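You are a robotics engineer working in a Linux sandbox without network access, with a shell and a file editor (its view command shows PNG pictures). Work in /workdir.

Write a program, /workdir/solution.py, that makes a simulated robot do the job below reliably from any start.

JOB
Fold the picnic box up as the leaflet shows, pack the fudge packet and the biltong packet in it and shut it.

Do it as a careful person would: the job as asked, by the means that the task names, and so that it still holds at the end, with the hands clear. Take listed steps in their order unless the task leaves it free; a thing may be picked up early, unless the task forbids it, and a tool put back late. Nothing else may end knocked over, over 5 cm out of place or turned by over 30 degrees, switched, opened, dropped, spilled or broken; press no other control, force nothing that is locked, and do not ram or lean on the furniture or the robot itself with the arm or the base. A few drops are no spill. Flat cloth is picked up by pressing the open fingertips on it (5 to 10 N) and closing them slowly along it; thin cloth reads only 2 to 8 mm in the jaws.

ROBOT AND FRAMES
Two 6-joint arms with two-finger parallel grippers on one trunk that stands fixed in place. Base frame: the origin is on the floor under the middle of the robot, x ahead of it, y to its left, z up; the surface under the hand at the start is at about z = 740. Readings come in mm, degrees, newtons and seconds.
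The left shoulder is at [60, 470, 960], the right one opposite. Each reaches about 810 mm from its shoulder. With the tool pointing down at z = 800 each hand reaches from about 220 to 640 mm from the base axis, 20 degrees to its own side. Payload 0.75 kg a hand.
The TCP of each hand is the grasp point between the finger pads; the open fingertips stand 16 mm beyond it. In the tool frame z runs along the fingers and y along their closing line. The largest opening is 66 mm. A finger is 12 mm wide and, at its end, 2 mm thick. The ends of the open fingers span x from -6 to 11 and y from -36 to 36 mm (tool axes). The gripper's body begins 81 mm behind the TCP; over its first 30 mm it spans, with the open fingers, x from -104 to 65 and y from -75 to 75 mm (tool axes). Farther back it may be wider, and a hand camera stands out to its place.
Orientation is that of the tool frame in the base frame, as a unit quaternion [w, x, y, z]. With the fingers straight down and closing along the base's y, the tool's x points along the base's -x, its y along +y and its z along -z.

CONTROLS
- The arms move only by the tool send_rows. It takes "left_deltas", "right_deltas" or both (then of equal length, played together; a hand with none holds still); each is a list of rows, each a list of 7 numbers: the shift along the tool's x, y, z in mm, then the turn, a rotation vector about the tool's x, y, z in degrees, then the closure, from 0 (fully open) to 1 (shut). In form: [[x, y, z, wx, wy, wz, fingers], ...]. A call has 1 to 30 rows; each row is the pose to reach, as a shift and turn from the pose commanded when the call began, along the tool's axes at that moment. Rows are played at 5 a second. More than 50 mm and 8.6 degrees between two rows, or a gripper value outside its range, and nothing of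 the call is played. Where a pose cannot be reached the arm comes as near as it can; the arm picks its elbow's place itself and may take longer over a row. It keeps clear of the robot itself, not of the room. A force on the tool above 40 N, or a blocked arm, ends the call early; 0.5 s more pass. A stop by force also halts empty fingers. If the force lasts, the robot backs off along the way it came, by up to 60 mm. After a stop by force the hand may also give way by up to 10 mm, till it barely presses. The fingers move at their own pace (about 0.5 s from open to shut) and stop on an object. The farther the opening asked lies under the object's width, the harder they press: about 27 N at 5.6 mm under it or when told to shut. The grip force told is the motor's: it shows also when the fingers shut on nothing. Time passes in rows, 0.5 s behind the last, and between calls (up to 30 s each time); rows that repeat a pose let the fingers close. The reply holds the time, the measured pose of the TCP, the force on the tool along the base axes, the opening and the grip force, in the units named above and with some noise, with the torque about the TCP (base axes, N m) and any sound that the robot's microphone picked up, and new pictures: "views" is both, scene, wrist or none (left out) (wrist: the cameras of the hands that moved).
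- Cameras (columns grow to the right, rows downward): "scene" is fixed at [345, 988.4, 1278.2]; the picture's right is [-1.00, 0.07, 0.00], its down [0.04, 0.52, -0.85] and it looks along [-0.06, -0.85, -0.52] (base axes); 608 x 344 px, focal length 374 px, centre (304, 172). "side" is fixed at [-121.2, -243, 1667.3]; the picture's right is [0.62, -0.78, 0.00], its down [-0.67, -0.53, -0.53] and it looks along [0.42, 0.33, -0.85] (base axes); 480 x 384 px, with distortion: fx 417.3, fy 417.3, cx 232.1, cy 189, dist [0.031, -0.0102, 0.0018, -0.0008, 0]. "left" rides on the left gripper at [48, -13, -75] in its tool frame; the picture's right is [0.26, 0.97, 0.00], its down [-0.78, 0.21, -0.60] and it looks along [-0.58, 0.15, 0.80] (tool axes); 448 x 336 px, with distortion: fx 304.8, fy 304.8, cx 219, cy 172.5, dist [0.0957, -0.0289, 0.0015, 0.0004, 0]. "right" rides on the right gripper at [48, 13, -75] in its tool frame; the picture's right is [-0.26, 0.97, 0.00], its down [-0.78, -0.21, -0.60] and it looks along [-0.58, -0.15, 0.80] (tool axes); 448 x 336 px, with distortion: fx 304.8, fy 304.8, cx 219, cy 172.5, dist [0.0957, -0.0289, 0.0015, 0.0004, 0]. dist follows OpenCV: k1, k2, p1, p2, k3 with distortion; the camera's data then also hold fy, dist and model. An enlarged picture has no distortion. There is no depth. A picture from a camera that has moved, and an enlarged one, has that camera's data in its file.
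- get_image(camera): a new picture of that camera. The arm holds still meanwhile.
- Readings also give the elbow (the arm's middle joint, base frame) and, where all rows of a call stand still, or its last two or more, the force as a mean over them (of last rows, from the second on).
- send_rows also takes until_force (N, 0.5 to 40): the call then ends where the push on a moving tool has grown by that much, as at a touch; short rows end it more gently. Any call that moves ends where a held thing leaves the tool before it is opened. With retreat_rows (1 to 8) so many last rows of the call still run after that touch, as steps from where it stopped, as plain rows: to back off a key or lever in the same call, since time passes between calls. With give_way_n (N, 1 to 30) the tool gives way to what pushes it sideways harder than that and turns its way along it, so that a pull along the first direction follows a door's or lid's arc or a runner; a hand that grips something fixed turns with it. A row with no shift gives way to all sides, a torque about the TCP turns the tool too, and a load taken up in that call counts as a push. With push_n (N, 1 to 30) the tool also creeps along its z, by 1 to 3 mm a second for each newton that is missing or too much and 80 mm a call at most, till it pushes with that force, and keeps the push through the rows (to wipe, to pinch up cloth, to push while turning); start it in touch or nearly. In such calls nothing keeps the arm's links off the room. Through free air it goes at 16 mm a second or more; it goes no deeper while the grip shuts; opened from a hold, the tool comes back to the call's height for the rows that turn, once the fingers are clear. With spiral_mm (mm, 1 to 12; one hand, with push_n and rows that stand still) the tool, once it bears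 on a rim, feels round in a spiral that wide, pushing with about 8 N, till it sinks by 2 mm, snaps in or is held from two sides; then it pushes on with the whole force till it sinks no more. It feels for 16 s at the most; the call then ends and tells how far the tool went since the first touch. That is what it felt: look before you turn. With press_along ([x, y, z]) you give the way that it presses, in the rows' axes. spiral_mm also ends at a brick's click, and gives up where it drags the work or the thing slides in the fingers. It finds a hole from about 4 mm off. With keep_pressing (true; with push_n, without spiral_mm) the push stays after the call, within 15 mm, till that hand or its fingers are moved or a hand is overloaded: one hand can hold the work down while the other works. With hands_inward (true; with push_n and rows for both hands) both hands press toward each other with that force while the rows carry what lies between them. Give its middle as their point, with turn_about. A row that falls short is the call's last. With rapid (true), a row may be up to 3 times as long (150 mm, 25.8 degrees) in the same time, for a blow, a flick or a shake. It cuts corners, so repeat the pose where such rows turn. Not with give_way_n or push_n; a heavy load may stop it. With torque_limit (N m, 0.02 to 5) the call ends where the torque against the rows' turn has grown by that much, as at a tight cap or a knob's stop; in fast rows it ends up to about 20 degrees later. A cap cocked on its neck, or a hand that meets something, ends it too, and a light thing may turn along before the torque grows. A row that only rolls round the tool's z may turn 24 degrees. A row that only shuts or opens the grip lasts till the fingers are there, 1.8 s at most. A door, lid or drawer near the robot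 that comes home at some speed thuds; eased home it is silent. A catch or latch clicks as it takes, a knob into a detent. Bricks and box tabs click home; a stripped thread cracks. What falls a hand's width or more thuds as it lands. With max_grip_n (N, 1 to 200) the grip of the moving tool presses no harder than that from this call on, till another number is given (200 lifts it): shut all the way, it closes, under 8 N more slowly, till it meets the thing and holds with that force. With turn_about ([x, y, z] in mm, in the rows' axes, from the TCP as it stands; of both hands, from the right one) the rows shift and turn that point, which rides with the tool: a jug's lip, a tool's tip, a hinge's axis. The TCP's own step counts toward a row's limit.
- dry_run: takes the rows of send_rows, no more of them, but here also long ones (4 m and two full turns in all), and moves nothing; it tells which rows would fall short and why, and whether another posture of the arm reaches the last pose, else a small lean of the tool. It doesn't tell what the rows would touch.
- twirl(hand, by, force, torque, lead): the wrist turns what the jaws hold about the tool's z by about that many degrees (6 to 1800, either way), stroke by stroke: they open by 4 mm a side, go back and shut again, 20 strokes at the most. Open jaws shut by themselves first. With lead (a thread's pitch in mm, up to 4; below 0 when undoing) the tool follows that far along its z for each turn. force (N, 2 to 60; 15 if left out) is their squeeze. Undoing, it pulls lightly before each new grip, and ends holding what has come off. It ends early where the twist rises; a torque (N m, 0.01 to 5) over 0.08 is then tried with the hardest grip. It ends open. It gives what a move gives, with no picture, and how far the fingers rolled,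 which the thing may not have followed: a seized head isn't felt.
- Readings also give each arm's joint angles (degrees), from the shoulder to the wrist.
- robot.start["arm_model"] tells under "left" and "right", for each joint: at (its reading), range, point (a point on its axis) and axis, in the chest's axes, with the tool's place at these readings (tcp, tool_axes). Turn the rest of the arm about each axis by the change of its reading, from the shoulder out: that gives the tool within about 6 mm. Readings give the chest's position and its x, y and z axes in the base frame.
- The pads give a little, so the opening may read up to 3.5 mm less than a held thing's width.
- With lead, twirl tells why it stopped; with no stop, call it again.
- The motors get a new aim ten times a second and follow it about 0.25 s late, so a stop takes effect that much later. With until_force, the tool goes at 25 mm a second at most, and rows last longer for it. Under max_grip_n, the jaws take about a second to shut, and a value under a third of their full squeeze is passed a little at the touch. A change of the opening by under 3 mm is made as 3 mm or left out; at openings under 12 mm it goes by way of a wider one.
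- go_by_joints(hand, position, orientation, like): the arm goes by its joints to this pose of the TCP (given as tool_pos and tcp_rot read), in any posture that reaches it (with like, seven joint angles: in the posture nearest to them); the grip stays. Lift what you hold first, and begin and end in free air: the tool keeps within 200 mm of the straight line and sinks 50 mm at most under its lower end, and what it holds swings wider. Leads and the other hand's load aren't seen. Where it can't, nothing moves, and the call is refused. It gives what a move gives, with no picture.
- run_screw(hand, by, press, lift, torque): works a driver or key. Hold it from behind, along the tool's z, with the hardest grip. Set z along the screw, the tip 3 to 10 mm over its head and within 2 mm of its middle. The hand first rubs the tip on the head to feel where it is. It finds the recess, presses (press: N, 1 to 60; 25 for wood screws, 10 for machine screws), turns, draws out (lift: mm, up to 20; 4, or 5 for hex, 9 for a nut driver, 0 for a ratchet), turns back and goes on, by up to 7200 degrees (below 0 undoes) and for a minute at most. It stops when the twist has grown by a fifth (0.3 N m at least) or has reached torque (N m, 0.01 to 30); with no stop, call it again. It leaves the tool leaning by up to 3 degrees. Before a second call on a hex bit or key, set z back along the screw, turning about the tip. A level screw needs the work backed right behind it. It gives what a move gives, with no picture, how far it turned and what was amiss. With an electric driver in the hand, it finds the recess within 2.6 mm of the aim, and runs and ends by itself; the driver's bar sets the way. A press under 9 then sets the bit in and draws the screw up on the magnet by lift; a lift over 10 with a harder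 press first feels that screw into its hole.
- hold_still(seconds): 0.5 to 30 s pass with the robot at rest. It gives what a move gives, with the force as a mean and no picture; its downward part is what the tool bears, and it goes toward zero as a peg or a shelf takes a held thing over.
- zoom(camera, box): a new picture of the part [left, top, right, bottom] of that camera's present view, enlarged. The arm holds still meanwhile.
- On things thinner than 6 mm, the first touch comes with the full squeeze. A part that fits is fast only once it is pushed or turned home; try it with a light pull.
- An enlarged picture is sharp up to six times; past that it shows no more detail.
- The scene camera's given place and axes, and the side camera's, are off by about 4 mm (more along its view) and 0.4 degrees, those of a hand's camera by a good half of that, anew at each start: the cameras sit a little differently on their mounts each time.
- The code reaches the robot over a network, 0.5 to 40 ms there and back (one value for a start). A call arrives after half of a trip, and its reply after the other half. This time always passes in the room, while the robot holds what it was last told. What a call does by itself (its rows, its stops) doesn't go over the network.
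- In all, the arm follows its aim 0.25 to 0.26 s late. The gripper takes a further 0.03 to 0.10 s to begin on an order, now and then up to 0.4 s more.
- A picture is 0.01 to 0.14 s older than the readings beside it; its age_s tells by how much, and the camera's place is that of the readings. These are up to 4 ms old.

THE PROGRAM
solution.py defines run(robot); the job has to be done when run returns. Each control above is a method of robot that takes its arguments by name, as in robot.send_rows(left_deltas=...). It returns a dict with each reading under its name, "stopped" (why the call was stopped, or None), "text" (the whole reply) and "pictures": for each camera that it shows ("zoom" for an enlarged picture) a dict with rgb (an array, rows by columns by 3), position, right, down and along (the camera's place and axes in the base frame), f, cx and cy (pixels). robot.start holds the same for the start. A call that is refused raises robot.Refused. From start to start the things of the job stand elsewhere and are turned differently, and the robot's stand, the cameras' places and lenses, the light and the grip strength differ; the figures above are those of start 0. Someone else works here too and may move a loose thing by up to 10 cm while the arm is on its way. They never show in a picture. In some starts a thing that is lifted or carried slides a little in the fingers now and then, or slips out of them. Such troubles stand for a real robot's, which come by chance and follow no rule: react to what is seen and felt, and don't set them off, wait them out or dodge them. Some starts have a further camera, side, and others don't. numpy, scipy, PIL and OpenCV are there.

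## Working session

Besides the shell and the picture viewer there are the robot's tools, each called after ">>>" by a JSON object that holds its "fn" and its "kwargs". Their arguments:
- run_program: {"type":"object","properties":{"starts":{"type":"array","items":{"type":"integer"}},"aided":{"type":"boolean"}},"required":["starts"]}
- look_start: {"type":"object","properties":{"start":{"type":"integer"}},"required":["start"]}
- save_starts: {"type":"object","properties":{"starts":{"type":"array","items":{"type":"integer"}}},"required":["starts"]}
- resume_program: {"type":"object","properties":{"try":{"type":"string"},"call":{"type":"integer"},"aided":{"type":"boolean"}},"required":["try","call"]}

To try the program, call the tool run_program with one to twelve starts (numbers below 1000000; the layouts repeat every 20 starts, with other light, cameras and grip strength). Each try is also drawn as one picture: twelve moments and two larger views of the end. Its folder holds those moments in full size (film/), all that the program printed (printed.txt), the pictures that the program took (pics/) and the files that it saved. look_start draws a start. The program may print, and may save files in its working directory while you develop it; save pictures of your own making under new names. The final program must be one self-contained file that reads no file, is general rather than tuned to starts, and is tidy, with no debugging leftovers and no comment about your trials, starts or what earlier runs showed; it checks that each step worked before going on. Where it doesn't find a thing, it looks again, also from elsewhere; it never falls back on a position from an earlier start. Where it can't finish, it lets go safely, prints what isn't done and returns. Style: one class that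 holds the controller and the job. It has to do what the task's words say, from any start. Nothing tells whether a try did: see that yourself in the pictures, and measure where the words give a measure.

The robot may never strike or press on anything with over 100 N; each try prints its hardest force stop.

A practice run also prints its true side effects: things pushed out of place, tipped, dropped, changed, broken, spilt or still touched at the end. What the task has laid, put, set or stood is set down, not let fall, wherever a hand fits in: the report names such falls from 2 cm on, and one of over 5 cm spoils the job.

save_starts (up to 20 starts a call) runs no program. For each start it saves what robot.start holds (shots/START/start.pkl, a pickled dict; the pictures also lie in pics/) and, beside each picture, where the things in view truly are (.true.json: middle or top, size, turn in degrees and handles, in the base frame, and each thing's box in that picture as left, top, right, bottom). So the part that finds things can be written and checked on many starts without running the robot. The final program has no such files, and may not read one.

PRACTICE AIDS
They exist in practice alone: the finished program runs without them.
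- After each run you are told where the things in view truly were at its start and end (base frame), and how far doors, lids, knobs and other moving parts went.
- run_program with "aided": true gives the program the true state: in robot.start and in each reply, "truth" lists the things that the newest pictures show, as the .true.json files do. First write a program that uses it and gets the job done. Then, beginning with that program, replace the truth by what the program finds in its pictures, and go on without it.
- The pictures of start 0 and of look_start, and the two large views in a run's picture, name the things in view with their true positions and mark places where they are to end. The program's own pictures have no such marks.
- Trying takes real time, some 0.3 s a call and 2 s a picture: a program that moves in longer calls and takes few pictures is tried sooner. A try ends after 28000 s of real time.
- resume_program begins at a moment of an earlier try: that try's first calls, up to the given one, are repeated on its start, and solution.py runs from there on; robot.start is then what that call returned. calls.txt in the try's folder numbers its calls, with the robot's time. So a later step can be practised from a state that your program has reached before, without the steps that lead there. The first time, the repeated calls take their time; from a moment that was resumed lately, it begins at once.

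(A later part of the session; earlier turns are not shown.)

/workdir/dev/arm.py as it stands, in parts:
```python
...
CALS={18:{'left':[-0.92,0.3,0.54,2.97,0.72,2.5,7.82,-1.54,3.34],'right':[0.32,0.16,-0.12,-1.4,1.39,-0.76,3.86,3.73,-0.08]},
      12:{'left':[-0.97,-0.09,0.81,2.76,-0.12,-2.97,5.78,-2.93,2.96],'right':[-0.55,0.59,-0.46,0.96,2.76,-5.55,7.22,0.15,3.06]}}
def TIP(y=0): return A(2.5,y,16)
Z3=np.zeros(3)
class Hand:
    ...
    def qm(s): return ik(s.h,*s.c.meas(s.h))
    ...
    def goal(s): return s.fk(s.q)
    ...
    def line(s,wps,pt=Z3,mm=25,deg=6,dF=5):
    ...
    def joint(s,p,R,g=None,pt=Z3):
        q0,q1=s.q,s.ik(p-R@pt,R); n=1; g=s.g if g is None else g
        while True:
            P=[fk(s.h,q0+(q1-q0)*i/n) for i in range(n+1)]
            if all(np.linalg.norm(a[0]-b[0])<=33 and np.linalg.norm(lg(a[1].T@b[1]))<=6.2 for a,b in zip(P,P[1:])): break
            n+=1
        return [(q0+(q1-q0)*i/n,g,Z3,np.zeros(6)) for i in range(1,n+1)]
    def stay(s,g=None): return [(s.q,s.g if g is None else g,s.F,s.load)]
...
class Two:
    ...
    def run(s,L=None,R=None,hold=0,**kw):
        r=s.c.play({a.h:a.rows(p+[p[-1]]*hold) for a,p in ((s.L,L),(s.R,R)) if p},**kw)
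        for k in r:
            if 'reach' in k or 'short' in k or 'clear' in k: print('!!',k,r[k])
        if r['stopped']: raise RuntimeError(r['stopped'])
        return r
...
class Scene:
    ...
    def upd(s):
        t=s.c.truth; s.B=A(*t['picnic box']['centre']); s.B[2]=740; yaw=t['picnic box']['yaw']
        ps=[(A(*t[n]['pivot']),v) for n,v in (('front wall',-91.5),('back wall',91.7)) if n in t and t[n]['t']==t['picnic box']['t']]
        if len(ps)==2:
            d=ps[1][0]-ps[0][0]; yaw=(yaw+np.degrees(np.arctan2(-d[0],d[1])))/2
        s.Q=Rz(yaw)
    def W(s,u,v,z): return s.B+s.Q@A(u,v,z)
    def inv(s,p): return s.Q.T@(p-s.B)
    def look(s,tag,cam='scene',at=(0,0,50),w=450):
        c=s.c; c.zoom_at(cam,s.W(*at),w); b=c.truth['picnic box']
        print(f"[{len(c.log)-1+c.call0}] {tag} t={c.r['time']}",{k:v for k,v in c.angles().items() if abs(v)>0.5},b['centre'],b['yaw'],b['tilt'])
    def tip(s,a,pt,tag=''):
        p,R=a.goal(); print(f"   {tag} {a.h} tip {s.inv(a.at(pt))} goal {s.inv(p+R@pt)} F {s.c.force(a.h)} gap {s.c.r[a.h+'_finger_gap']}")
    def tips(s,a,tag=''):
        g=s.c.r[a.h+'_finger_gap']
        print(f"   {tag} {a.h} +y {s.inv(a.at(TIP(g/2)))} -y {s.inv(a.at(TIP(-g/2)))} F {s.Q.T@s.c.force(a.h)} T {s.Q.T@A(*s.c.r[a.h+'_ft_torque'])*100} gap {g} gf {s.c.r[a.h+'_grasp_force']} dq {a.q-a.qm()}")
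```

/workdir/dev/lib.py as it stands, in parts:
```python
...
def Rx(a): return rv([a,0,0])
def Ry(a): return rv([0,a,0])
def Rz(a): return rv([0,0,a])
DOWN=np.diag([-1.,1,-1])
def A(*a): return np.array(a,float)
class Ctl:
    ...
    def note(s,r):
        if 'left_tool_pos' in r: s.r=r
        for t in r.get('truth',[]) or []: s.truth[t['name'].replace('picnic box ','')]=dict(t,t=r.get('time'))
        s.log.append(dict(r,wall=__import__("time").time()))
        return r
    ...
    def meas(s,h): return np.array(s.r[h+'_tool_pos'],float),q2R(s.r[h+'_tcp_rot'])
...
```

```bash
cd /workdir; dev/show 3 0.7
```

```text
   closed left +y [141.5  20.2   0.4] -y [77.7 20.3  3.1] F [-1.8  0.9 31.6] T [  5.7 106.2  -8. ] gap 63.8 gf 2.1 dq [-0.1  0.   0.   0.1  0.1 -0.3]
   closed left +y [140.   20.1   0.7] -y [77.8 20.3  3.3] F [-0.5  0.7 32.2] T [  5.3 117.4 -17. ] gap 62.3 gf 8.7 dq [-0.   0.1  0.  -0.1 -0.  -0.2]
   4 left +y [139.6  20.    7.8] -y [77.7 20.3  3.6] F [ 3.1 -2.5 18. ] T [ 5.  79.1 -7. ] gap 62.0 gf 7.5 dq [-0.2  0.2 -0.2  0.4  0.1 -0.7]
[11] 4 t=13.0 {'right side': 7.6} [375.0, 124.0, 741.0] 8.0 0
   10 left +y [138.2  20.2  14.2] -y [77.7 20.3  3.8] F [ 3.5 -4.  17.8] T [-0.5 75.8 -1. ] gap 61.4 gf 14.5 dq [-0.1  0.2 -0.2  0.4  0.1 -0.6]
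[13] 10 t=14.2 {'right side': 14.8} [375.0, 124.0, 741.0] 8.0 0
   16 left +y [131.7  20.7  18.7] -y [78.7 20.5  3.9] F [ 3.1 -3.5 18.1] T [ 5.2 44.7  7. ] gap 55.0 gf 0.0 dq [-0.   0.2 -0.3  0.5 -0.  -0.2]
[15] 16 t=15.3 {'right side': 2.1} [375.0, 124.0, 741.0] 8.0 0
   22 left +y [129.   21.1  24.1] -y [78.5 20.6  4.1] F [ 4.7 -4.2 16.2] T [ 9.8 34.  10. ] gap 54.3 gf 0.0 dq [-0.4  0.2 -0.1  0.9  0.2 -0.6]
[17] 22 t=16.7 {'right side': 2.1} [375.0, 124.0, 741.0] 8.0 0
   30 left +y [125.1  21.6  30.9] -y [78.3 20.6  4.1] F [ 4.8 -4.7 16.5] T [12.5 24.5  9. ] gap 53.9 gf 0.0 dq [-0.3  0.3 -0.3  0.5  0.4  0.4]
[19] 30 t=18.0 {'right side': 2.1} [375.0, 124.0, 741.0] 8.0 0
   40 left +y [118.9  20.8  37.6] -y [77.9 20.4  4. ] F [-1.6  3.6 28.2] T [18.4 37.8  3. ] gap 53.0 gf 0.1 dq [-0.4  0.4 -0.2  0.8  0.8 -0.6]
[21] 40 t=19.6 {'right side': 2.1} [375.0, 124.0, 741.0] 8.0 0
   50 left +y [108.7  21.2  39. ] -y [77.9 20.4  4. ] F [-2.4  4.6 29.4] T [24.7 24.8  0. ] gap 46.6 gf 0.1 dq [-0.5  0.5 -0.6  0.1  1.7  0.7]
[23] 50 t=21.5 {'right side': 2.1} [375.0, 124.0, 741.0] 8.0 0
   open left +y [117.4  20.7  51.4] -y [77.7 20.7  4.9] F [-1.9  1.5  3.6] T [31.4  7.7 12. ] gap 61.2 gf 0.1 dq [-0.4  0.6 -0.4  0.1  0.9 -0.4]
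[25] open t=22.9 {'right side': 2.1} [375.0, 125.0, 742.0] 8.0 0
[27] off t=24.0 {'right side': 1.9, 'right front ear': 0.9, 'left back ear': 0.9} [379.0, 124.0, 742.0] 7.0 0
[29] waited t=34.5 {'right side': 1.9, 'right front ear': 0.9, 'left back ear': 0.9} [379.0, 124.0, 742.0] 7.0 0
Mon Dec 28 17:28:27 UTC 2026
```

```bash
cd /workdir; cat runs/018_start12/calls.txt | head -16; cat > dev/e12.py <<'E'
def main(c,robot):
    T=Two(c,CALS[12]); L,R=T.L,T.R; S=Scene(c,T); W=S.W; Q=S.Q
    RO=lambda f:Q@Ry(-f)@Rz(-90)@DOWN
    pt=TIP(-31.5); P=L.goal()[0]+L.goal()[1]@pt
    for f in (5.5,7,8.5,10,11,12,13,14,15,17,19):
        T.run(L.line([(P,RO(f))],pt,deg=2.5)); S.tips(L,f); S.look(f,at=(135,20,15),w=90)
        if c.truth['right side']['now']<4: break
E
dev/rs 018_start12 10 dev/arm.py dev/e12.py
```

```text
1 3.4 s send_rows
2 4.7 s send_rows
3 5.4 s send_rows
4 6.2 s send_rows
5 6.9 s send_rows
6 8.0 s send_rows
7 9.3 s send_rows
8 10.4 s send_rows
9 11.9 s send_rows
10 13.0 s send_rows
11 13.0 s zoom
12 14.2 s send_rows
13 14.2 s zoom
14 15.3 s send_rows
15 15.3 s zoom
16 16.7 s send_rows
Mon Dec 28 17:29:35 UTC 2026
```

>>> {"fn": "resume_program", "kwargs": {"try": "018_start12", "call": 10, "aided": true}}

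```text
start 12: the program ran to its end; ended at 21 s after 22 calls; force stops 0; side effects: picnic is still touched; picture: runs/019_start12/film.png
truly, at the start (base frame, mm): picnic box middle [375.0, 124.0, 741.0], turned 8.0 degrees; fudge packet middle [304.0, -193.0, 751.0], turned -94.0 degrees; picnic box inside top [375.0, 126.0, 743.0], turned 8.0 degrees; biltong packet middle [424.0, -258.0, 751.0], turned 177.0 degrees; picnic box left side middle [263.0, 109.0, 741.0], turned to 0.0 degrees (shut 90.0, open 0.0); picnic box front wall middle [391.0, 7.0, 741.0], turned to -0.0 degrees (shut 90.0, open 0.0); picnic box left front ear middle [279.0, -7.0, 741.0], turned to -0.0 degrees (shut 90.0, open 0.0); picnic box wall top middle [395.0, -22.0, 741.0], turned to -0.0 degrees (shut 90.0, open 0.0); picnic box inner wall middle [399.0, -52.0, 741.0], turned to -0.0 degrees (shut 90.0, open 0.0); picnic box right side middle [487.0, 140.0, 741.0], turned to 0.0 degrees (shut 90.0, open 0.0); picnic box back wall middle [359.0, 242.0, 741.0], turned to -0.0 degrees (shut 90.0, open 0.0); picnic box right front ear middle [503.0, 23.0, 741.0], turned to -0.0 degrees (shut 90.0, open 0.0); picnic box left back ear middle [247.0, 225.0, 741.0], turned to 0.0 degrees (shut 90.0, open 0.0); picnic box right back ear middle [471.0, 256.0, 741.0], turned to 0.0 degrees (shut 90.0, open 0.0); picnic box lid middle [344.0, 354.0, 741.0], turned to 0.0 degrees (shut 90.0, open 0.0); soap mould leaflet middle [676.0, -126.0, 873.0], turned 90.0 degrees
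truly, at the end (base frame, mm): picnic box middle [375.0, 124.0, 741.0], turned 8.0 degrees; fudge packet middle [304.0, -193.0, 751.0], turned -94.0 degrees; picnic box inside top [375.0, 126.0, 743.0], turned 8.0 degrees; biltong packet middle [424.0, -258.0, 751.0], turned 177.0 degrees; picnic box right side middle [487.0, 140.0, 743.0], turned to 4.2 degrees (shut 90.0, open 0.0); picnic box right back ear middle [471.0, 256.0, 743.0], turned to 0.0 degrees (shut 90.0, open 0.0); picnic box right front ear middle [503.0, 23.0, 743.0], turned to 0.0 degrees (shut 90.0, open 0.0); picnic box back wall middle [359.0, 242.0, 741.0], turned to 0.0 degrees (shut 90.0, open 0.0); picnic box front wall middle [392.0, 7.0, 742.0], turned to -0.0 degrees (shut 90.0, open 0.0); picnic box wall top middle [396.0, -22.0, 742.0], turned to -0.0 degrees (shut 90.0, open 0.0); picnic box left side middle [263.0, 109.0, 742.0], turned to -0.0 degrees (shut 90.0, open 0.0); picnic box right lid wing middle [445.0, 371.0, 742.0], turned to 0.0 degrees (shut 90.0, open 0.0); picnic box inner wall middle [400.0, -52.0, 742.0], turned to -0.0 degrees (shut 90.0, open 0.0); picnic box left back ear middle [247.0, 225.0, 742.0], turned to 0.0 degrees (shut 90.0, open 0.0); picnic box lid middle [344.0, 353.0, 742.0], turned to -0.0 degrees (shut 90.0, open 0.0); picnic box leaflet middle [674.0, 311.0, 873.0], turned -90.0 degrees
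truly, parts that move: picnic box left side turns from 90 (shut) to 0 (open) degrees: 0 at the start, 0 to 0 on the way, -0 at the end; picnic box front wall turns from 90 (shut) to 0 (open) degrees: -0 at the start, -0 to -0 on the way, -0 at the end; picnic box left front ear turns from 90 (shut) to 0 (open) degrees: -0 at the start, -0 to -0 on the way, -0 at the end; picnic box wall top turns from 90 (shut) to 0 (open) degrees: -0 at the start, -0 to -0 on the way, -0 at the end; picnic box inner wall turns from 90 (shut) to 0 (open) degrees: -0 at the start, -0 to -0 on the way, -0 at the end; picnic box right side turns from 90 (shut) to 0 (open) degrees: 0 at the start, 0 to 20.4 on the way, 4.2 at the end; picnic box back wall turns from 90 (shut) to 0 (open) degrees: -0 at the start, -0 to -0 on the way, 0 at the end; picnic box right front ear turns from 90 (shut) to 0 (open) degrees: -0 at the start, -0 to -0 on the way, 0 at the end
```

```bash
cd /workdir; dev/show 3 0.7
```

```text
   5.5 left +y [139.3  20.1   9.4] -y [77.7 20.4  3.6] F [ 4.1 -2.1 19.1] T [  1.7  77.5 -12. ] gap 61.8 gf 7.3 dq [-0.1  0.2 -0.2  0.4  0.2 -0.6]
[12] 5.5 t=13.7 {'right side': 9.5} [375.0, 124.0, 741.0] 8.0 0
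   7 left +y [139.1  20.1  10.8] -y [77.7 20.3  3.6] F [ 2.5 -2.  19.6] T [  4.7  84.2 -11. ] gap 61.8 gf 7.0 dq [-0.1 -0.1  0.3  0.3 -0.5 -0.5]
[14] 7 t=14.5 {'right side': 11.0} [375.0, 124.0, 741.0] 8.0 0
   8.5 left +y [138.6  20.   12.8] -y [77.7 20.2  3.8] F [ 2.7 -3.5 18.5] T [ 2.4 75.4 -7. ] gap 61.6 gf 6.6 dq [-0.1  0.2 -0.1  0.3  0.1 -0.5]
[16] 8.5 t=15.2 {'right side': 13.0} [375.0, 124.0, 741.0] 8.0 0
   10 left +y [138.3  20.2  14.4] -y [77.6 20.3  3.9] F [ 3.8 -2.4 17.4] T [ 3.3 81.3 -6. ] gap 61.6 gf 5.9 dq [-0.   0.1  0.   0.1 -0.3 -0.3]
[18] 10 t=16.0 {'right side': 14.7} [375.0, 124.0, 741.0] 8.0 0
   11 left +y [138.   20.2  15.3] -y [77.5 20.3  3.8] F [ 3.6 -4.2 17.8] T [ 4.4 75.1 -6. ] gap 61.6 gf 6.1 dq [-0.1  0.1  0.1  0.4 -0.3 -0.5]
[20] 11 t=16.7 {'right side': 15.7} [375.0, 124.0, 741.0] 8.0 0
   12 left +y [137.6  20.1  16.1] -y [77.5 20.4  3.7] F [ 3.6 -4.  16.7] T [ 2.3 74.4 -3. ] gap 61.4 gf 5.8 dq [-0.1  0.1 -0.1  0.4 -0.1 -0.6]
[22] 12 t=17.5 {'right side': 16.9} [375.0, 124.0, 741.0] 8.0 0
   13 left +y [137.3  20.3  17.6] -y [77.5 20.4  3.7] F [ 4.2 -4.4 16.6] T [  5.7  69.9 -22. ] gap 61.4 gf 6.0 dq [ 0.   0.2 -0.2 -0.1  0.   0. ]
[24] 13 t=18.2 {'right side': 18.5} [375.0, 124.0, 741.0] 8.0 0
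   14 left +y [136.8  20.2  18.4] -y [77.4 20.4  3.7] F [ 4.9 -3.7 16.6] T [  5.1  73.  -20. ] gap 61.2 gf 5.3 dq [ 0.   0.1 -0.1  0.1 -0.2 -0.3]
[26] 14 t=19.0 {'right side': 19.5} [375.0, 124.0, 741.0] 8.0 0
   15 left +y [136.4  20.1  19.3] -y [77.5 20.3  3.7] F [ 5.8 -4.9 16.7] T [  7.7  62.5 -16. ] gap 60.9 gf 4.8 dq [-0.   0.1  0.   0.3 -0.2 -0.4]
[28] 15 t=19.7 {'right side': 20.4} [375.0, 124.0, 741.0] 8.0 0
   17 left +y [133.1  20.7  20.2] -y [77.4 20.5  3.8] F [ 3.5 -4.  17.6] T [ 6.5 46.6  3. ] gap 58.1 gf 0.0 dq [ 0.   0.1 -0.   0.6 -0.4 -0.3]
[30] 17 t=20.6 {'right side': 4.2} [375.0, 124.0, 741.0] 8.0 0
   19 left +y [132.3  20.5  22.1] -y [77.1 20.3  3.8] F [ 2.7 -3.3 16.5] T [ 2.4 46.1  5. ] gap 58.1 gf 0.1 dq [ 0.   0.   0.2  0.9 -0.6 -0.6]
[32] 19 t=21.3 {'right side': 4.2} [375.0, 124.0, 741.0] 8.0 0
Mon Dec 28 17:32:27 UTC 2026
```

View /workdir/dev/m.png

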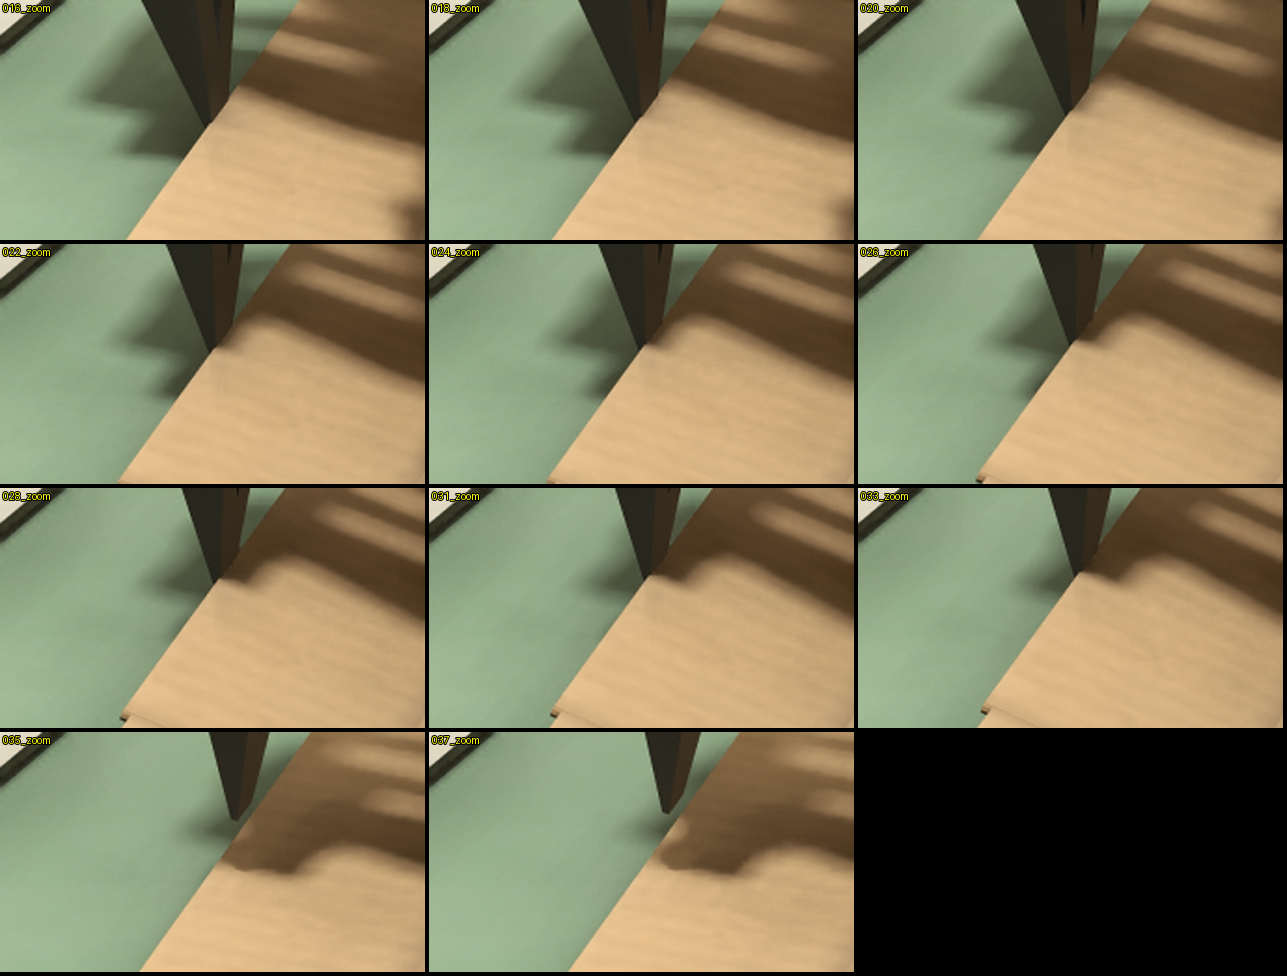

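```bash
cd /workdir; cat > dev/e12.py <<'E'
def main(c,robot):
    T=Two(c,CALS[12]); L,R=T.L,T.R; S=Scene(c,T); W=S.W; Q=S.Q
    RO=lambda f:Q@Ry(-f)@Rz(-90)@DOWN
    P=L.goal()[0]+L.goal()[1]@TIP(-31.5); lk=lambda t:(S.tips(L,t),S.look(t,at=(100,20,30),w=250))
    T.run(L.line([(P,None,0,(0,0,-20))],TIP(-33)))
    T.run(L.line([(P,RO(-2))],TIP(-33))); lk('back')
    T.run(L.line([(P,None,1-58.5/66)],TIP(-31.5)))
    for f,gap in ((12,58.5),(22,55.5),(35,55.5)):
        T.run(L.line([(P,RO(f),1-gap/66)],TIP(-c.r['left_finger_gap']/2),deg=3)); lk(f)
    T.run(L.line([(P,None,0)],TIP(-33))); lk('open')
    T.run(L.line([(P,RO(-2))],TIP(-33)))
    for gap in (50,40,30,20,10,0):
        T.run(L.line([(W(77+(50-gap)/50*7,20,3),None,1-gap/66,(0,0,-8))],TIP(-max(gap,3)/2))); 
        if gap%20==0: lk(f'gap {gap}')
    if c.truth['right side']['now']<70: return
    for f in (0,20,40):
        T.run(L.line([(W(86.5,20,1.4),RO(f),1,(0,0,-3))],A(2.5,0,19))); lk(f'tilt {f}')
        T.run(L.line([(None,RO(f-15),1)],A(2.5,0,19))); T.run(L.stay(.6)); lk('released')
    T.run(L.line([(W(70,20,90),RO(20),None,Z3)],TIP())); lk('off')
    c.note(robot.hold_still(seconds=20)); lk('waited')
E
dev/rs 019_start12 31 dev/arm.py dev/e12.py
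```

```text
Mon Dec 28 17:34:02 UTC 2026
```

>>> {"fn": "resume_program", "kwargs": {"try": "019_start12", "call": 31, "aided": true}}

```text
start 12: the program ran to its end; ended at 39 s after 22 calls; force stops 0; side effects: picnic right side is still touched; picture: runs/020_start12/film.png
truly, at the start (base frame, mm): picnic box middle [375.0, 124.0, 741.0], turned 8.0 degrees; fudge packet middle [304.0, -193.0, 751.0], turned -94.0 degrees; picnic box inside top [375.0, 126.0, 743.0], turned 8.0 degrees; biltong packet middle [424.0, -258.0, 751.0], turned 177.0 degrees; picnic box left side middle [263.0, 109.0, 741.0], turned to 0.0 degrees (shut 90.0, open 0.0); picnic box front wall middle [391.0, 7.0, 741.0], turned to -0.0 degrees (shut 90.0, open 0.0); picnic box left front ear middle [279.0, -7.0, 741.0], turned to -0.0 degrees (shut 90.0, open 0.0); picnic box wall top middle [395.0, -22.0, 741.0], turned to -0.0 degrees (shut 90.0, open 0.0); picnic box inner wall middle [399.0, -52.0, 741.0], turned to -0.0 degrees (shut 90.0, open 0.0); picnic box right side middle [487.0, 140.0, 741.0], turned to 0.0 degrees (shut 90.0, open 0.0); picnic box back wall middle [359.0, 242.0, 741.0], turned to -0.0 degrees (shut 90.0, open 0.0); picnic box right front ear middle [503.0, 23.0, 741.0], turned to -0.0 degrees (shut 90.0, open 0.0); picnic box left back ear middle [247.0, 225.0, 741.0], turned to 0.0 degrees (shut 90.0, open 0.0); picnic box right back ear middle [471.0, 256.0, 741.0], turned to 0.0 degrees (shut 90.0, open 0.0); picnic box lid middle [344.0, 354.0, 741.0], turned to 0.0 degrees (shut 90.0, open 0.0); soap mould leaflet middle [676.0, -126.0, 873.0], turned 90.0 degrees
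truly, at the end (base frame, mm): picnic box middle [326.0, 121.0, 743.0], turned 8.0 degrees; fudge packet middle [304.0, -193.0, 751.0], turned -94.0 degrees; picnic box inside top [326.0, 122.0, 744.0], turned 8.0 degrees; biltong packet middle [424.0, -258.0, 751.0], turned 177.0 degrees; picnic box right side middle [438.0, 135.0, 741.0], turned to 0.7 degrees (shut 90.0, open 0.0); picnic box right back ear middle [422.0, 252.0, 742.0], turned to 0.2 degrees (shut 90.0, open 0.0); picnic box right front ear middle [453.0, 19.0, 742.0], turned to 0.3 degrees (shut 90.0, open 0.0); picnic box back wall middle [310.0, 238.0, 743.0], turned to 0.1 degrees (shut 90.0, open 0.0); picnic box front wall middle [341.0, 3.0, 743.0], turned to 0.0 degrees (shut 90.0, open 0.0); picnic box wall top middle [345.0, -26.0, 743.0], turned to -0.0 degrees (shut 90.0, open 0.0); picnic box right lid wing middle [397.0, 367.0, 742.0], turned to 0.4 degrees (shut 90.0, open 0.0); picnic box inner wall middle [349.0, -56.0, 743.0], turned to -0.0 degrees (shut 90.0, open 0.0); picnic box left side middle [214.0, 106.0, 744.0], turned to 0.0 degrees (shut 90.0, open 0.0); picnic box lid middle [295.0, 350.0, 743.0], turned to -0.1 degrees (shut 90.0, open 0.0); picnic box leaflet middle [674.0, 311.0, 873.0], turned -90.0 degrees; picnic box left back ear middle [198.0, 222.0, 744.0], turned to 0.0 degrees (shut 90.0, open 0.0)
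truly, parts that move: picnic box left side turns from 90 (shut) to 0 (open) degrees: 0 at the start, 0 to 0 on the way, 0 at the end; picnic box front wall turns from 90 (shut) to 0 (open) degrees: -0 at the start, -0 to 0.1 on the way, 0 at the end; picnic box left front ear turns from 90 (shut) to 0 (open) degrees: -0 at the start, -0 to -0 on the way, 0 at the end; picnic box wall top turns from 90 (shut) to 0 (open) degrees: -0 at the start, -0 to -0 on the way, -0 at the end; picnic box inner wall turns from 90 (shut) to 0 (open) degrees: -0 at the start, -0 to -0 on the way, -0 at the end; picnic box right side turns from 90 (shut) to 0 (open) degrees: 0 at the start, 0 to 20.8 on the way, 0.7 at the end; picnic box back wall turns from 90 (shut) to 0 (open) degrees: -0 at the start, -0 to 0.4 on the way, 0.1 at the end; picnic box right front ear turns from 90 (shut) to 0 (open) degrees: -0 at the start, -0 to 0.3 on the way, 0.3 at the end
```

```bash
cd /workdir; dev/show 4 0.55
```

```text
   back left +y [142.8  19.6   1.5] -y [76.9 20.3  3.2] F [-3.4  4.3 21.7] T [  3.7  70.2 -16. ] gap 66.0 gf 0.0 dq [ 0.2  0.3 -0.5 -0.4  0.5 -0.2]
[34] back t=23.5 {'right side': 4.2} [375.0, 124.0, 741.0] 8.0 0
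   12 left +y [137.3  19.8  16.3] -y [77.4 20.2  3.9] F [ 4.5 -2.6 12.9] T [  5.6  61.8 -22. ] gap 61.2 gf 5.4 dq [-0.2  0.2 -0.1  0.6  0.  -1.1]
[37] 12 t=26.3 {'right side': 20.8} [375.0, 124.0, 741.0] 8.0 0
   22 left +y [129.3  21.   24.2] -y [79.3 20.7  4.2] F [ 4.4 -4.8 10.8] T [ 4.2 22.6  7. ] gap 53.9 gf 0.0 dq [ 0.1  0.  -0.   0.1 -0.4  0.4]
[39] 22 t=27.7 {'right side': 4.6} [371.0, 124.0, 741.0] 8.0 0
   35 left +y [122.7  21.3  34.8] -y [78.6 20.8  4.5] F [ 3.5 -2.2 10.7] T [ 3.3 16.7  4. ] gap 53.5 gf 0.0 dq [-0.5  0.4 -0.1  0.8  0.6 -0.6]
[41] 35 t=29.2 {'right side': 4.6} [371.0, 124.0, 741.0] 8.0 0
   open left +y [130.2  21.   41.1] -y [77.1 20.9  4.5] F [ 0.9 -0.7  8.3] T [-5.3  5.8 -2. ] gap 64.5 gf 0.0 dq [-0.2  0.4 -0.4  0.7  0.4 -0.6]
[43] open t=30.0 {'right side': 4.6} [370.0, 124.0, 741.0] 8.0 0
   gap 40 left +y [124.8  21.7   4. ] -y [83.7 21.3  5.1] F [ 4.5 -2.1  2.1] T [-3.   0.4 -4. ] gap 41.1 gf 3.9 dq [-0.5  0.1  0.4 -0.3  0.1  0.1]
[47] gap 40 t=34.4 {'right side': 7.5} [361.0, 124.0, 741.0] 8.0 0
   gap 20 left +y [106.2  22.5   3.1] -y [85.1 22.3  3.7] F [ 4.8 -2.4  4.7] T [ 3.7  4.5 -5. ] gap 21.1 gf 1.8 dq [-0.5 -0.1  0.4 -0.2 -0.2  0. ]
[50] gap 20 t=36.4 {'right side': 1.1} [342.0, 121.0, 743.0] 8.0 1
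   gap 0 left +y [90.3 22.4  3.6] -y [90.3 22.4  3.6] F [ 5.3 -2.6  4.3] T [ 5.4  2.3 -6. ] gap 0.0 gf 21.4 dq [-0.5  0.   0.1 -0.1  0.2 -0.1]
[53] gap 0 t=38.9 {'right side': 0.7} [326.0, 121.0, 743.0] 8.0 1
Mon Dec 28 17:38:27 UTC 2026
```

```bash
cd /workdir; cat > dev/e12.py <<'E'
def main(c,robot):
    T=Two(c,CALS[12]); L,R=T.L,T.R; S=Scene(c,T); W=S.W; Q=S.Q
    RO=lambda f:Q@Ry(-f)@Rz(-90)@DOWN
    P=L.goal()[0]+L.goal()[1]@TIP(-31.5); lk=lambda t:(S.tips(L,t),S.look(t,at=(100,20,30),w=250))
    T.run(L.line([(P,None,0,(0,0,-25))],TIP(-33)))
    T.run(L.line([(P,RO(-2))],TIP(-33))); lk('back')
    T.run(L.line([(P,None,1-57.5/66)],TIP(-31.5))); lk('closed')
    for f,gap in ((8,57.5),(12,57.5),(15,57.5),(18,57.5),(22,57.5),(26,54.5),(30,54.5),(35,54.5),(45,54.5)):
        T.run(L.line([(P,RO(f),1-gap/66,(0,0,-33))],TIP(-c.r['left_finger_gap']/2),deg=2)); lk(f)
        if c.r['left_grasp_force']<1: return
    T.run(L.line([(P,None,1-61/66,(0,0,-15))],TIP(-30.5))); T.run(L.line([(P,RO(0))],TIP(-30.5))); lk('back')
E
dev/rs 019_start12 31 dev/arm.py dev/e12.py
```

```text
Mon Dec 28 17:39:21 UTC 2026
```

>>> {"fn": "resume_program", "kwargs": {"try": "019_start12", "call": 31, "aided": true}}

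```text
start 12: the program ran to its end; ended at 37 s after 22 calls; force stops 1, the hardest at 43 N; side effects: picnic is still touched; picture: runs/021_start12/film.png
truly, at the start (base frame, mm): picnic box middle [375.0, 124.0, 741.0], turned 8.0 degrees; fudge packet middle [304.0, -193.0, 751.0], turned -94.0 degrees; picnic box inside top [375.0, 126.0, 743.0], turned 8.0 degrees; biltong packet middle [424.0, -258.0, 751.0], turned 177.0 degrees; picnic box left side middle [263.0, 109.0, 741.0], turned to 0.0 degrees (shut 90.0, open 0.0); picnic box front wall middle [391.0, 7.0, 741.0], turned to -0.0 degrees (shut 90.0, open 0.0); picnic box left front ear middle [279.0, -7.0, 741.0], turned to -0.0 degrees (shut 90.0, open 0.0); picnic box wall top middle [395.0, -22.0, 741.0], turned to -0.0 degrees (shut 90.0, open 0.0); picnic box inner wall middle [399.0, -52.0, 741.0], turned to -0.0 degrees (shut 90.0, open 0.0); picnic box right side middle [487.0, 140.0, 741.0], turned to 0.0 degrees (shut 90.0, open 0.0); picnic box back wall middle [359.0, 242.0, 741.0], turned to -0.0 degrees (shut 90.0, open 0.0); picnic box right front ear middle [503.0, 23.0, 741.0], turned to -0.0 degrees (shut 90.0, open 0.0); picnic box left back ear middle [247.0, 225.0, 741.0], turned to 0.0 degrees (shut 90.0, open 0.0); picnic box right back ear middle [471.0, 256.0, 741.0], turned to 0.0 degrees (shut 90.0, open 0.0); picnic box lid middle [344.0, 354.0, 741.0], turned to 0.0 degrees (shut 90.0, open 0.0); soap mould leaflet middle [676.0, -126.0, 873.0], turned 90.0 degrees
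truly, at the end (base frame, mm): picnic box middle [369.0, 125.0, 742.0], turned 8.0 degrees; fudge packet middle [304.0, -193.0, 751.0], turned -94.0 degrees; picnic box inside top [369.0, 127.0, 743.0], turned 8.0 degrees; biltong packet middle [424.0, -258.0, 751.0], turned 177.0 degrees; picnic box right side middle [479.0, 139.0, 752.0], turned to 23.4 degrees (shut 90.0, open 0.0); picnic box right back ear middle [463.0, 256.0, 752.0], turned to 0.0 degrees (shut 90.0, open 0.0); picnic box right front ear middle [494.0, 23.0, 752.0], turned to 0.0 degrees (shut 90.0, open 0.0); picnic box back wall middle [353.0, 242.0, 742.0], turned to 0.1 degrees (shut 90.0, open 0.0); picnic box front wall middle [384.0, 8.0, 742.0], turned to 0.5 degrees (shut 90.0, open 0.0); picnic box wall top middle [388.0, -22.0, 742.0], turned to -0.0 degrees (shut 90.0, open 0.0); picnic box left side middle [257.0, 110.0, 742.0], turned to -0.0 degrees (shut 90.0, open 0.0); picnic box right lid wing middle [440.0, 371.0, 742.0], turned to 0.0 degrees (shut 90.0, open 0.0); picnic box inner wall middle [392.0, -51.0, 742.0], turned to -0.0 degrees (shut 90.0, open 0.0); picnic box left back ear middle [241.0, 227.0, 742.0], turned to 0.0 degrees (shut 90.0, open 0.0); picnic box lid middle [339.0, 354.0, 742.0], turned to -0.1 degrees (shut 90.0, open 0.0); picnic box left front ear middle [272.0, -7.0, 742.0], turned to 0.1 degrees (shut 90.0, open 0.0)
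truly, parts that move: picnic box left side turns from 90 (shut) to 0 (open) degrees: 0 at the start, 0 to 0 on the way, -0 at the end; picnic box front wall turns from 90 (shut) to 0 (open) degrees: -0 at the start, -0 to 0.5 on the way, 0.5 at the end; picnic box left front ear turns from 90 (shut) to 0 (open) degrees: -0 at the start, -0 to 0.1 on the way, 0.1 at the end; picnic box wall top turns from 90 (shut) to 0 (open) degrees: -0 at the start, -0 to -0 on the way, -0 at the end; picnic box inner wall turns from 90 (shut) to 0 (open) degrees: -0 at the start, -0 to -0 on the way, -0 at the end; picnic box right side turns from 90 (shut) to 0 (open) degrees: 0 at the start, 0 to 46.6 on the way, 23.4 at the end; picnic box back wall turns from 90 (shut) to 0 (open) degrees: -0 at the start, -0 to 0.1 on the way, 0.1 at the end; picnic box right front ear turns from 90 (shut) to 0 (open) degrees: -0 at the start, -0 to -0 on the way, 0 at the end
```

```bash
cd /workdir; dev/show 4 0.55
```

```text
   back left +y [142.9  19.6   1.3] -y [76.9 20.3  3.2] F [-3.4  4.4 25.2] T [  4.2  81.2 -18. ] gap 66.0 gf 0.0 dq [ 0.1  0.4 -0.6 -0.1  0.6 -0.4]
[34] back t=23.9 {'right side': 4.2} [375.0, 124.0, 741.0] 8.0 0
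   closed left +y [139.5  19.8   1.5] -y [78.1 20.3  3.5] F [ 2.  -1.7 20.2] T [ 6.7 69.7 -6. ] gap 61.4 gf 10.0 dq [-0.   0.2 -0.3  0.1  0.3 -0.5]
[36] closed t=25.2 {'right side': 4.8} [375.0, 124.0, 741.0] 8.0 0
   8 left +y [138.2  19.8  11.9] -y [78.1 20.2  3.6] F [ 4.9 -2.8 23.7] T [  2.   86.6 -32. ] gap 60.7 gf 7.7 dq [-0.1 -0.   0.2  0.1 -0.2 -0.6]
[38] 8 t=26.9 {'right side': 16.4} [375.0, 124.0, 741.0] 8.0 0
   12 left +y [136.9  19.8  16.5] -y [77.8 20.2  3.8] F [ 7.  -5.7 22.3] T [  4.1  80.2 -31. ] gap 60.5 gf 7.2 dq [-0.1  0.2 -0.2  0.1  0.3 -0.5]
[40] 12 t=28.1 {'right side': 21.4} [375.0, 124.0, 741.0] 8.0 0
   15 left +y [135.8  20.   19.5] -y [77.8 20.3  3.8] F [ 6.2 -5.1 21.5] T [10.5 75.3 -7. ] gap 60.1 gf 6.6 dq [-0.   0.1 -0.1 -0.1  0.  -0.3]
[42] 15 t=29.2 {'right side': 24.9} [375.0, 124.0, 741.0] 8.0 0
   18 left +y [134.7  20.   22.3] -y [77.8 20.3  3.8] F [ 7.1 -6.8 21.6] T [ 15.2  72.6 -15. ] gap 59.8 gf 5.7 dq [-0.1  0.   0.2  0.2 -0.2 -0.5]
[44] 18 t=30.2 {'right side': 28.2} [375.0, 124.0, 741.0] 8.0 0
   22 left +y [132.6  20.   26. ] -y [77.5 20.1  3.8] F [ 5.3 -4.3 23.3] T [  5.3  66.9 -27. ] gap 59.4 gf 4.3 dq [-0.   0.1  0.1  0.2 -0.1 -0.4]
[46] 22 t=31.3 {'right side': 32.8} [375.0, 124.0, 741.0] 8.0 0
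   26 left +y [130.5  20.2  28.9] -y [78.3 20.3  3.8] F [ 6.  -5.6 21.8] T [ 24.6  53.1 -10. ] gap 57.9 gf 9.2 dq [-0.2  0.1  0.   0.7  0.2 -0.9]
[48] 26 t=32.5 {'right side': 36.7} [375.0, 124.0, 741.0] 8.0 0
   30 left +y [128.1  20.1  32.4] -y [78.1 20.2  4.1] F [ 4.1 -2.6 21.5] T [ 18.2  51.  -26. ] gap 57.4 gf 8.6 dq [-0.4  0.2  0.1  1.1  0.3 -1.5]
[50] 30 t=33.6 {'right side': 41.2} [375.0, 124.0, 741.0] 8.0 0
   35 left +y [124.8  20.3  36.2] -y [78.3 20.1  4.1] F [ 2.9 -2.4 23.6] T [28.4 51.6 -6. ] gap 56.5 gf 6.4 dq [-0.4  0.3 -0.1  0.8  0.6 -0.8]
[52] 35 t=34.8 {'right side': 46.6} [375.0, 124.0, 741.0] 8.0 0
STOPPED stopped in row 6 (left hand): the force on the tool passed its limit at 43 N (the readings are from after the stop); the commanded pose is now the measured one
Traceback (most recent call last):
  File "solution.py", line 323, in run
    try: main(c,robot)
         ~~~~^^^^^^^^^
  File "solution.py", line 316, in main
    T.run(L.line([(P,RO(f),1-gap/66,(0,0,-33))],TIP(-c.r['left_finger_gap']/2),deg=2)); lk(f)
    ~~~~~^^^^^^^^^^^^^^^^^^^^^^^^^^^^^^^^^^^^^^^^^^^^^^^^^^^^^^^^^^^^^^^^^^^^^^^^^^^^^
  File "solution.py", line 274, in run
    if r['stopped']: raise RuntimeError(r['stopped'])
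                     ^^^^^^^^^^^^^^^^^^^^^^^^^^^^^^^^
RuntimeError: stopped in row 6 (left hand): the force on the tool passed its limit at 43 N (the readings are from after the stop); the commanded pose is now the measured one
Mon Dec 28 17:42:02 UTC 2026
```

```bash
cd /workdir; cat > dev/e12.py <<'E'
def main(c,robot):
    T=Two(c,CALS[12]); L,R=T.L,T.R; S=Scene(c,T); W=S.W; Q=S.Q
    c.cmd['left']=c.meas('left'); L.q=L.qm(); L.F=Z3; L.load*=0
    p,Rl=L.goal(); T.run(L.line([(p+A(0,0,70),)],mm=15)); S.look('off'); S.upd()
    W=S.W; Q=S.Q; t=TIP(); RL=Q@Rz(-90)@DOWN; RR=Q@Rx(35)@DOWN
    T.run(L.line([(W(150,50,70),RL,1)],t),R.joint(W(10,-50,50),RR,1,t))
    T.run(L.line([(W(150,50,8),)],t,10),R.line([(W(10,-50,3),)],t,8)); T.run(R=R.line([(None,None,None,(0,0,-20))],t))
    S.tip(L,t); S.tip(R,t)
    def arc(a,r): return W(86.5+r*math.cos(math.radians(a)),50,1.4+r*math.sin(math.radians(a)))
    def wp(a,k=1):
        b=math.radians(a); return (arc(a,40),None,None,k*(Q@A(-3*math.sin(b)-2*math.cos(b),0,3*math.cos(b)-2*math.sin(b))))
    lk=lambda g:(S.tip(L,t,g),S.look(g,at=(80,20,30),w=250))
    T.run(L.line([(W(135,50,8),),wp(20)],t,4)); lk(20)
    a0=20
    for a in (60,90,120,150):
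        T.run(L.line([wp(b) for b in range(a0+10,a+1,10)],t,8)); lk(a)
        if a==120:
            c.note(robot.hold_still(seconds=20)); lk('held')
        a0=max(20,a-80)
        T.run(L.line([wp(b,0) for b in range(a-10,a0-1,-10)],t,8)); lk('released')
    c.note(robot.hold_still(seconds=20)); lk('waited')
E
dev/rs 021_start12 53 dev/arm.py dev/e12.py
```

```text
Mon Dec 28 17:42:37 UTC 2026
```

>>> {"fn": "resume_program", "kwargs": {"try": "021_start12", "call": 53, "aided": true}}

```text
start 12: the program ran to its end; ended at 105 s after 27 calls; force stops 1, the hardest at 43 N; side effects: picnic is still touched; picnic right side is still touched; picture: runs/022_start12/film.png
truly, at the start (base frame, mm): picnic box middle [375.0, 124.0, 741.0], turned 8.0 degrees; fudge packet middle [304.0, -193.0, 751.0], turned -94.0 degrees; picnic box inside top [375.0, 126.0, 743.0], turned 8.0 degrees; biltong packet middle [424.0, -258.0, 751.0], turned 177.0 degrees; picnic box left side middle [263.0, 109.0, 741.0], turned to 0.0 degrees (shut 90.0, open 0.0); picnic box front wall middle [391.0, 7.0, 741.0], turned to -0.0 degrees (shut 90.0, open 0.0); picnic box left front ear middle [279.0, -7.0, 741.0], turned to -0.0 degrees (shut 90.0, open 0.0); picnic box wall top middle [395.0, -22.0, 741.0], turned to -0.0 degrees (shut 90.0, open 0.0); picnic box inner wall middle [399.0, -52.0, 741.0], turned to -0.0 degrees (shut 90.0, open 0.0); picnic box right side middle [487.0, 140.0, 741.0], turned to 0.0 degrees (shut 90.0, open 0.0); picnic box back wall middle [359.0, 242.0, 741.0], turned to -0.0 degrees (shut 90.0, open 0.0); picnic box right front ear middle [503.0, 23.0, 741.0], turned to -0.0 degrees (shut 90.0, open 0.0);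 picnic box left back ear middle [247.0, 225.0, 741.0], turned to 0.0 degrees (shut 90.0, open 0.0); picnic box right back ear middle [471.0, 256.0, 741.0], turned to 0.0 degrees (shut 90.0, open 0.0); picnic box lid middle [344.0, 354.0, 741.0], turned to 0.0 degrees (shut 90.0, open 0.0); soap mould leaflet middle [676.0, -126.0, 873.0], turned 90.0 degrees
truly, at the end (base frame, mm): picnic box middle [367.0, 125.0, 741.0], turned 9.0 degrees; fudge packet middle [304.0, -193.0, 751.0], turned -94.0 degrees; picnic box inside top [366.0, 126.0, 743.0], turned 9.0 degrees; biltong packet middle [424.0, -258.0, 751.0], turned 177.0 degrees; picnic box right side middle [458.0, 139.0, 767.0], turned to 76.2 degrees (shut 90.0, open 0.0); picnic box front wall middle [384.0, 8.0, 742.0], turned to 0.3 degrees (shut 90.0, open 0.0); picnic box right back ear middle [442.0, 255.0, 767.0], turned to -1.4 degrees (shut 90.0, open 0.0); picnic box wall top middle [389.0, -22.0, 742.0], turned to 0.0 degrees (shut 90.0, open 0.0); picnic box right front ear middle [476.0, 22.0, 767.0], turned to -1.3 degrees (shut 90.0, open 0.0); picnic box inner wall middle [393.0, -51.0, 742.0], turned to 0.0 degrees (shut 90.0, open 0.0); picnic box back wall middle [349.0, 242.0, 741.0], turned to 0.0 degrees (shut 90.0, open 0.0); picnic box left front ear middle [272.0, -8.0, 742.0], turned to 0.5 degrees (shut 90.0, open 0.0); picnic box left side middle [255.0, 108.0, 742.0], turned to 0.0 degrees (shut 90.0, open 0.0); picnic box right lid wing middle [433.0, 372.0, 742.0], turned to 0.0 degrees (shut 90.0, open 0.0); picnic box lid middle [332.0, 353.0, 741.0], turned to -0.0 degrees (shut 90.0, open 0.0); picnic box left back ear middle [237.0, 224.0, 742.0], turned to 0.0 degrees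 (shut 90.0, open 0.0)
truly, parts that move: picnic box left side turns from 90 (shut) to 0 (open) degrees: 0 at the start, 0 to 0.1 on the way, 0 at the end; picnic box front wall turns from 90 (shut) to 0 (open) degrees: -0 at the start, -0 to 0.7 on the way, 0.3 at the end; picnic box left front ear turns from 90 (shut) to 0 (open) degrees: -0 at the start, -0 to 0.5 on the way, 0.5 at the end; picnic box wall top turns from 90 (shut) to 0 (open) degrees: -0 at the start, -0 to -0 on the way, 0 at the end; picnic box inner wall turns from 90 (shut) to 0 (open) degrees: -0 at the start, -0 to -0 on the way, 0 at the end; picnic box right side turns from 90 (shut) to 0 (open) degrees: 0 at the start, 0 to 135.1 on the way, 76.2 at the end; picnic box back wall turns from 90 (shut) to 0 (open) degrees: -0 at the start, -0 to 0.1 on the way, 0 at the end; picnic box right front ear turns from 90 (shut) to 0 (open) degrees: -0 at the start, -1.4 to -0 on the way, -1.3 at the end
```

```bash
cd /workdir; dev/show 4 0.55
```

```text
[55] off t=38.6 {'front wall': 0.7, 'right side': 23.4} [369.0, 125.0, 742.0] 7.0 0
    left tip [153.5  50.5   9.1] goal [150.  50.   8.] F [-0.1 -0.7  0.6] gap 0.0
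    right tip [ 10.2 -49.7   2.3] goal [ 10. -50.   3.] F [ 1.   5.1 19. ] gap 0.0
   20 left tip [132.1  48.9  23.5] goal [124.1  50.   15.1] F [10.7 -2.5  0.1] gap 0.0
[60] 20 t=47.4 {'front wall': 0.6, 'right side': 42.0} [368.0, 125.0, 741.0] 8.0 0
   60 left tip [107.3  49.1  39.8] goal [106.5  50.   36. ] F [ 8.4 -2.9  0.6] gap 0.0
[62] 60 t=48.8 {'front wall': 0.6, 'right side': 73.9} [368.0, 125.0, 741.0] 8.0 0
   released left tip [132.3  49.3  22.2] goal [124.1  50.   15.1] F [1.8 0.6 3.4] gap 0.0
[64] released t=50.1 {'front wall': 0.6, 'right side': 40.6} [368.0, 125.0, 741.0] 8.0 0
   90 left tip [86.  48.9 42.4] goal [86.5 50.  41.4] F [ 7.7 -2.7  0.8] gap 0.0
[66] 90 t=52.1 {'front wall': 0.6, 'right side': 96.5} [367.0, 125.0, 741.0] 8.0 0
   released left tip [132.9  50.5  20.9] goal [124.1  50.   15.1] F [-0.9  0.7  4.5] gap 0.0
[68] released t=54.0 {'front wall': 0.6, 'right side': 37.5} [367.0, 125.0, 741.0] 8.0 0
   120 left tip [71.  49.7 39.4] goal [66.5 50.  36. ] F [ 7.3 -2.7  1.7] gap 0.0
[70] 120 t=56.7 {'front wall': 0.6, 'right side': 113.1} [367.0, 125.0, 741.0] 8.0 0
   held left tip [68.8 50.1 39.5] goal [66.5 50.  36. ] F [ 4.6 -0.2 -0.4] gap 0.0
[72] held t=77.2 {'front wall': 0.6, 'right side': 114.9} [367.0, 125.0, 741.0] 9.0 0
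   released left tip [123.2  53.9  32. ] goal [117.1  50.   27.1] F [-2.2  2.7  2.7] gap 0.0
[74] released t=79.3 {'front wall': 0.6, 'right side': 50.8} [367.0, 125.0, 741.0] 9.0 0
   150 left tip [62.  51.1 26.7] goal [51.9 50.  21.4] F [3.8 0.5 7.2] gap 0.0
[76] 150 t=82.1 {'right side': 135.1, 'right front ear': -1.0, 'right back ear': -0.9} [367.0, 125.0, 741.0] 9.0 0
   released left tip [102.6  53.9  40.1] goal [100.2  50.   39. ] F [-2.8  4.2  2.2] gap 0.0
[78] released t=84.2 {'right side': 77.8, 'right front ear': -1.4, 'right back ear': -1.4} [367.0, 125.0, 741.0] 9.0 0
   waited left tip [104.3  53.5  39.5] goal [100.2  50.   39. ] F [-1.9  1.8  0.8] gap 0.0
[80] waited t=104.8 {'right side': 76.2, 'right front ear': -1.3, 'right back ear': -1.4} [367.0, 125.0, 741.0] 9.0 0
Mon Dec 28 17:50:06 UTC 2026
```

```bash
cd /workdir; python3 - <<'E'
s=open('dev/e12.py').read()
a=s.index("    a0=20")
s=s[:a]+'''    a0=20
    for a in (50,85,115,145):
        T.run(L.line([wp(b) for b in list(range(a0+10,a,10))+[a]],t,8)); lk(a)
        p=S.inv(L.goal()[0]+L.goal()[1]@t)
        T.run(L.line([(W(p[0]+22,50,max(p[2],36)),None,None,Z3),(W(150,50,max(p[2],36)),)],t,10)); lk('released')
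        n=c.truth['right side']['now']; a0=int(n)-10
        T.run(L.line([(W(150,50,1.4+40*math.sin(math.radians(n))-5),)],t,10))
    T.run(L.line([(W(150,50,90),)],t,10),R.line([(None,None,None,Z3),(W(10,-50,60),)],t,10)); lk('off')
    c.note(robot.hold_still(seconds=15)); lk('waited')
'''
open('dev/e12.py','w').write(s)
E
dev/rs 021_start12 53 dev/arm.py dev/e12.py
```

```text
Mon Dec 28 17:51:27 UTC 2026
```

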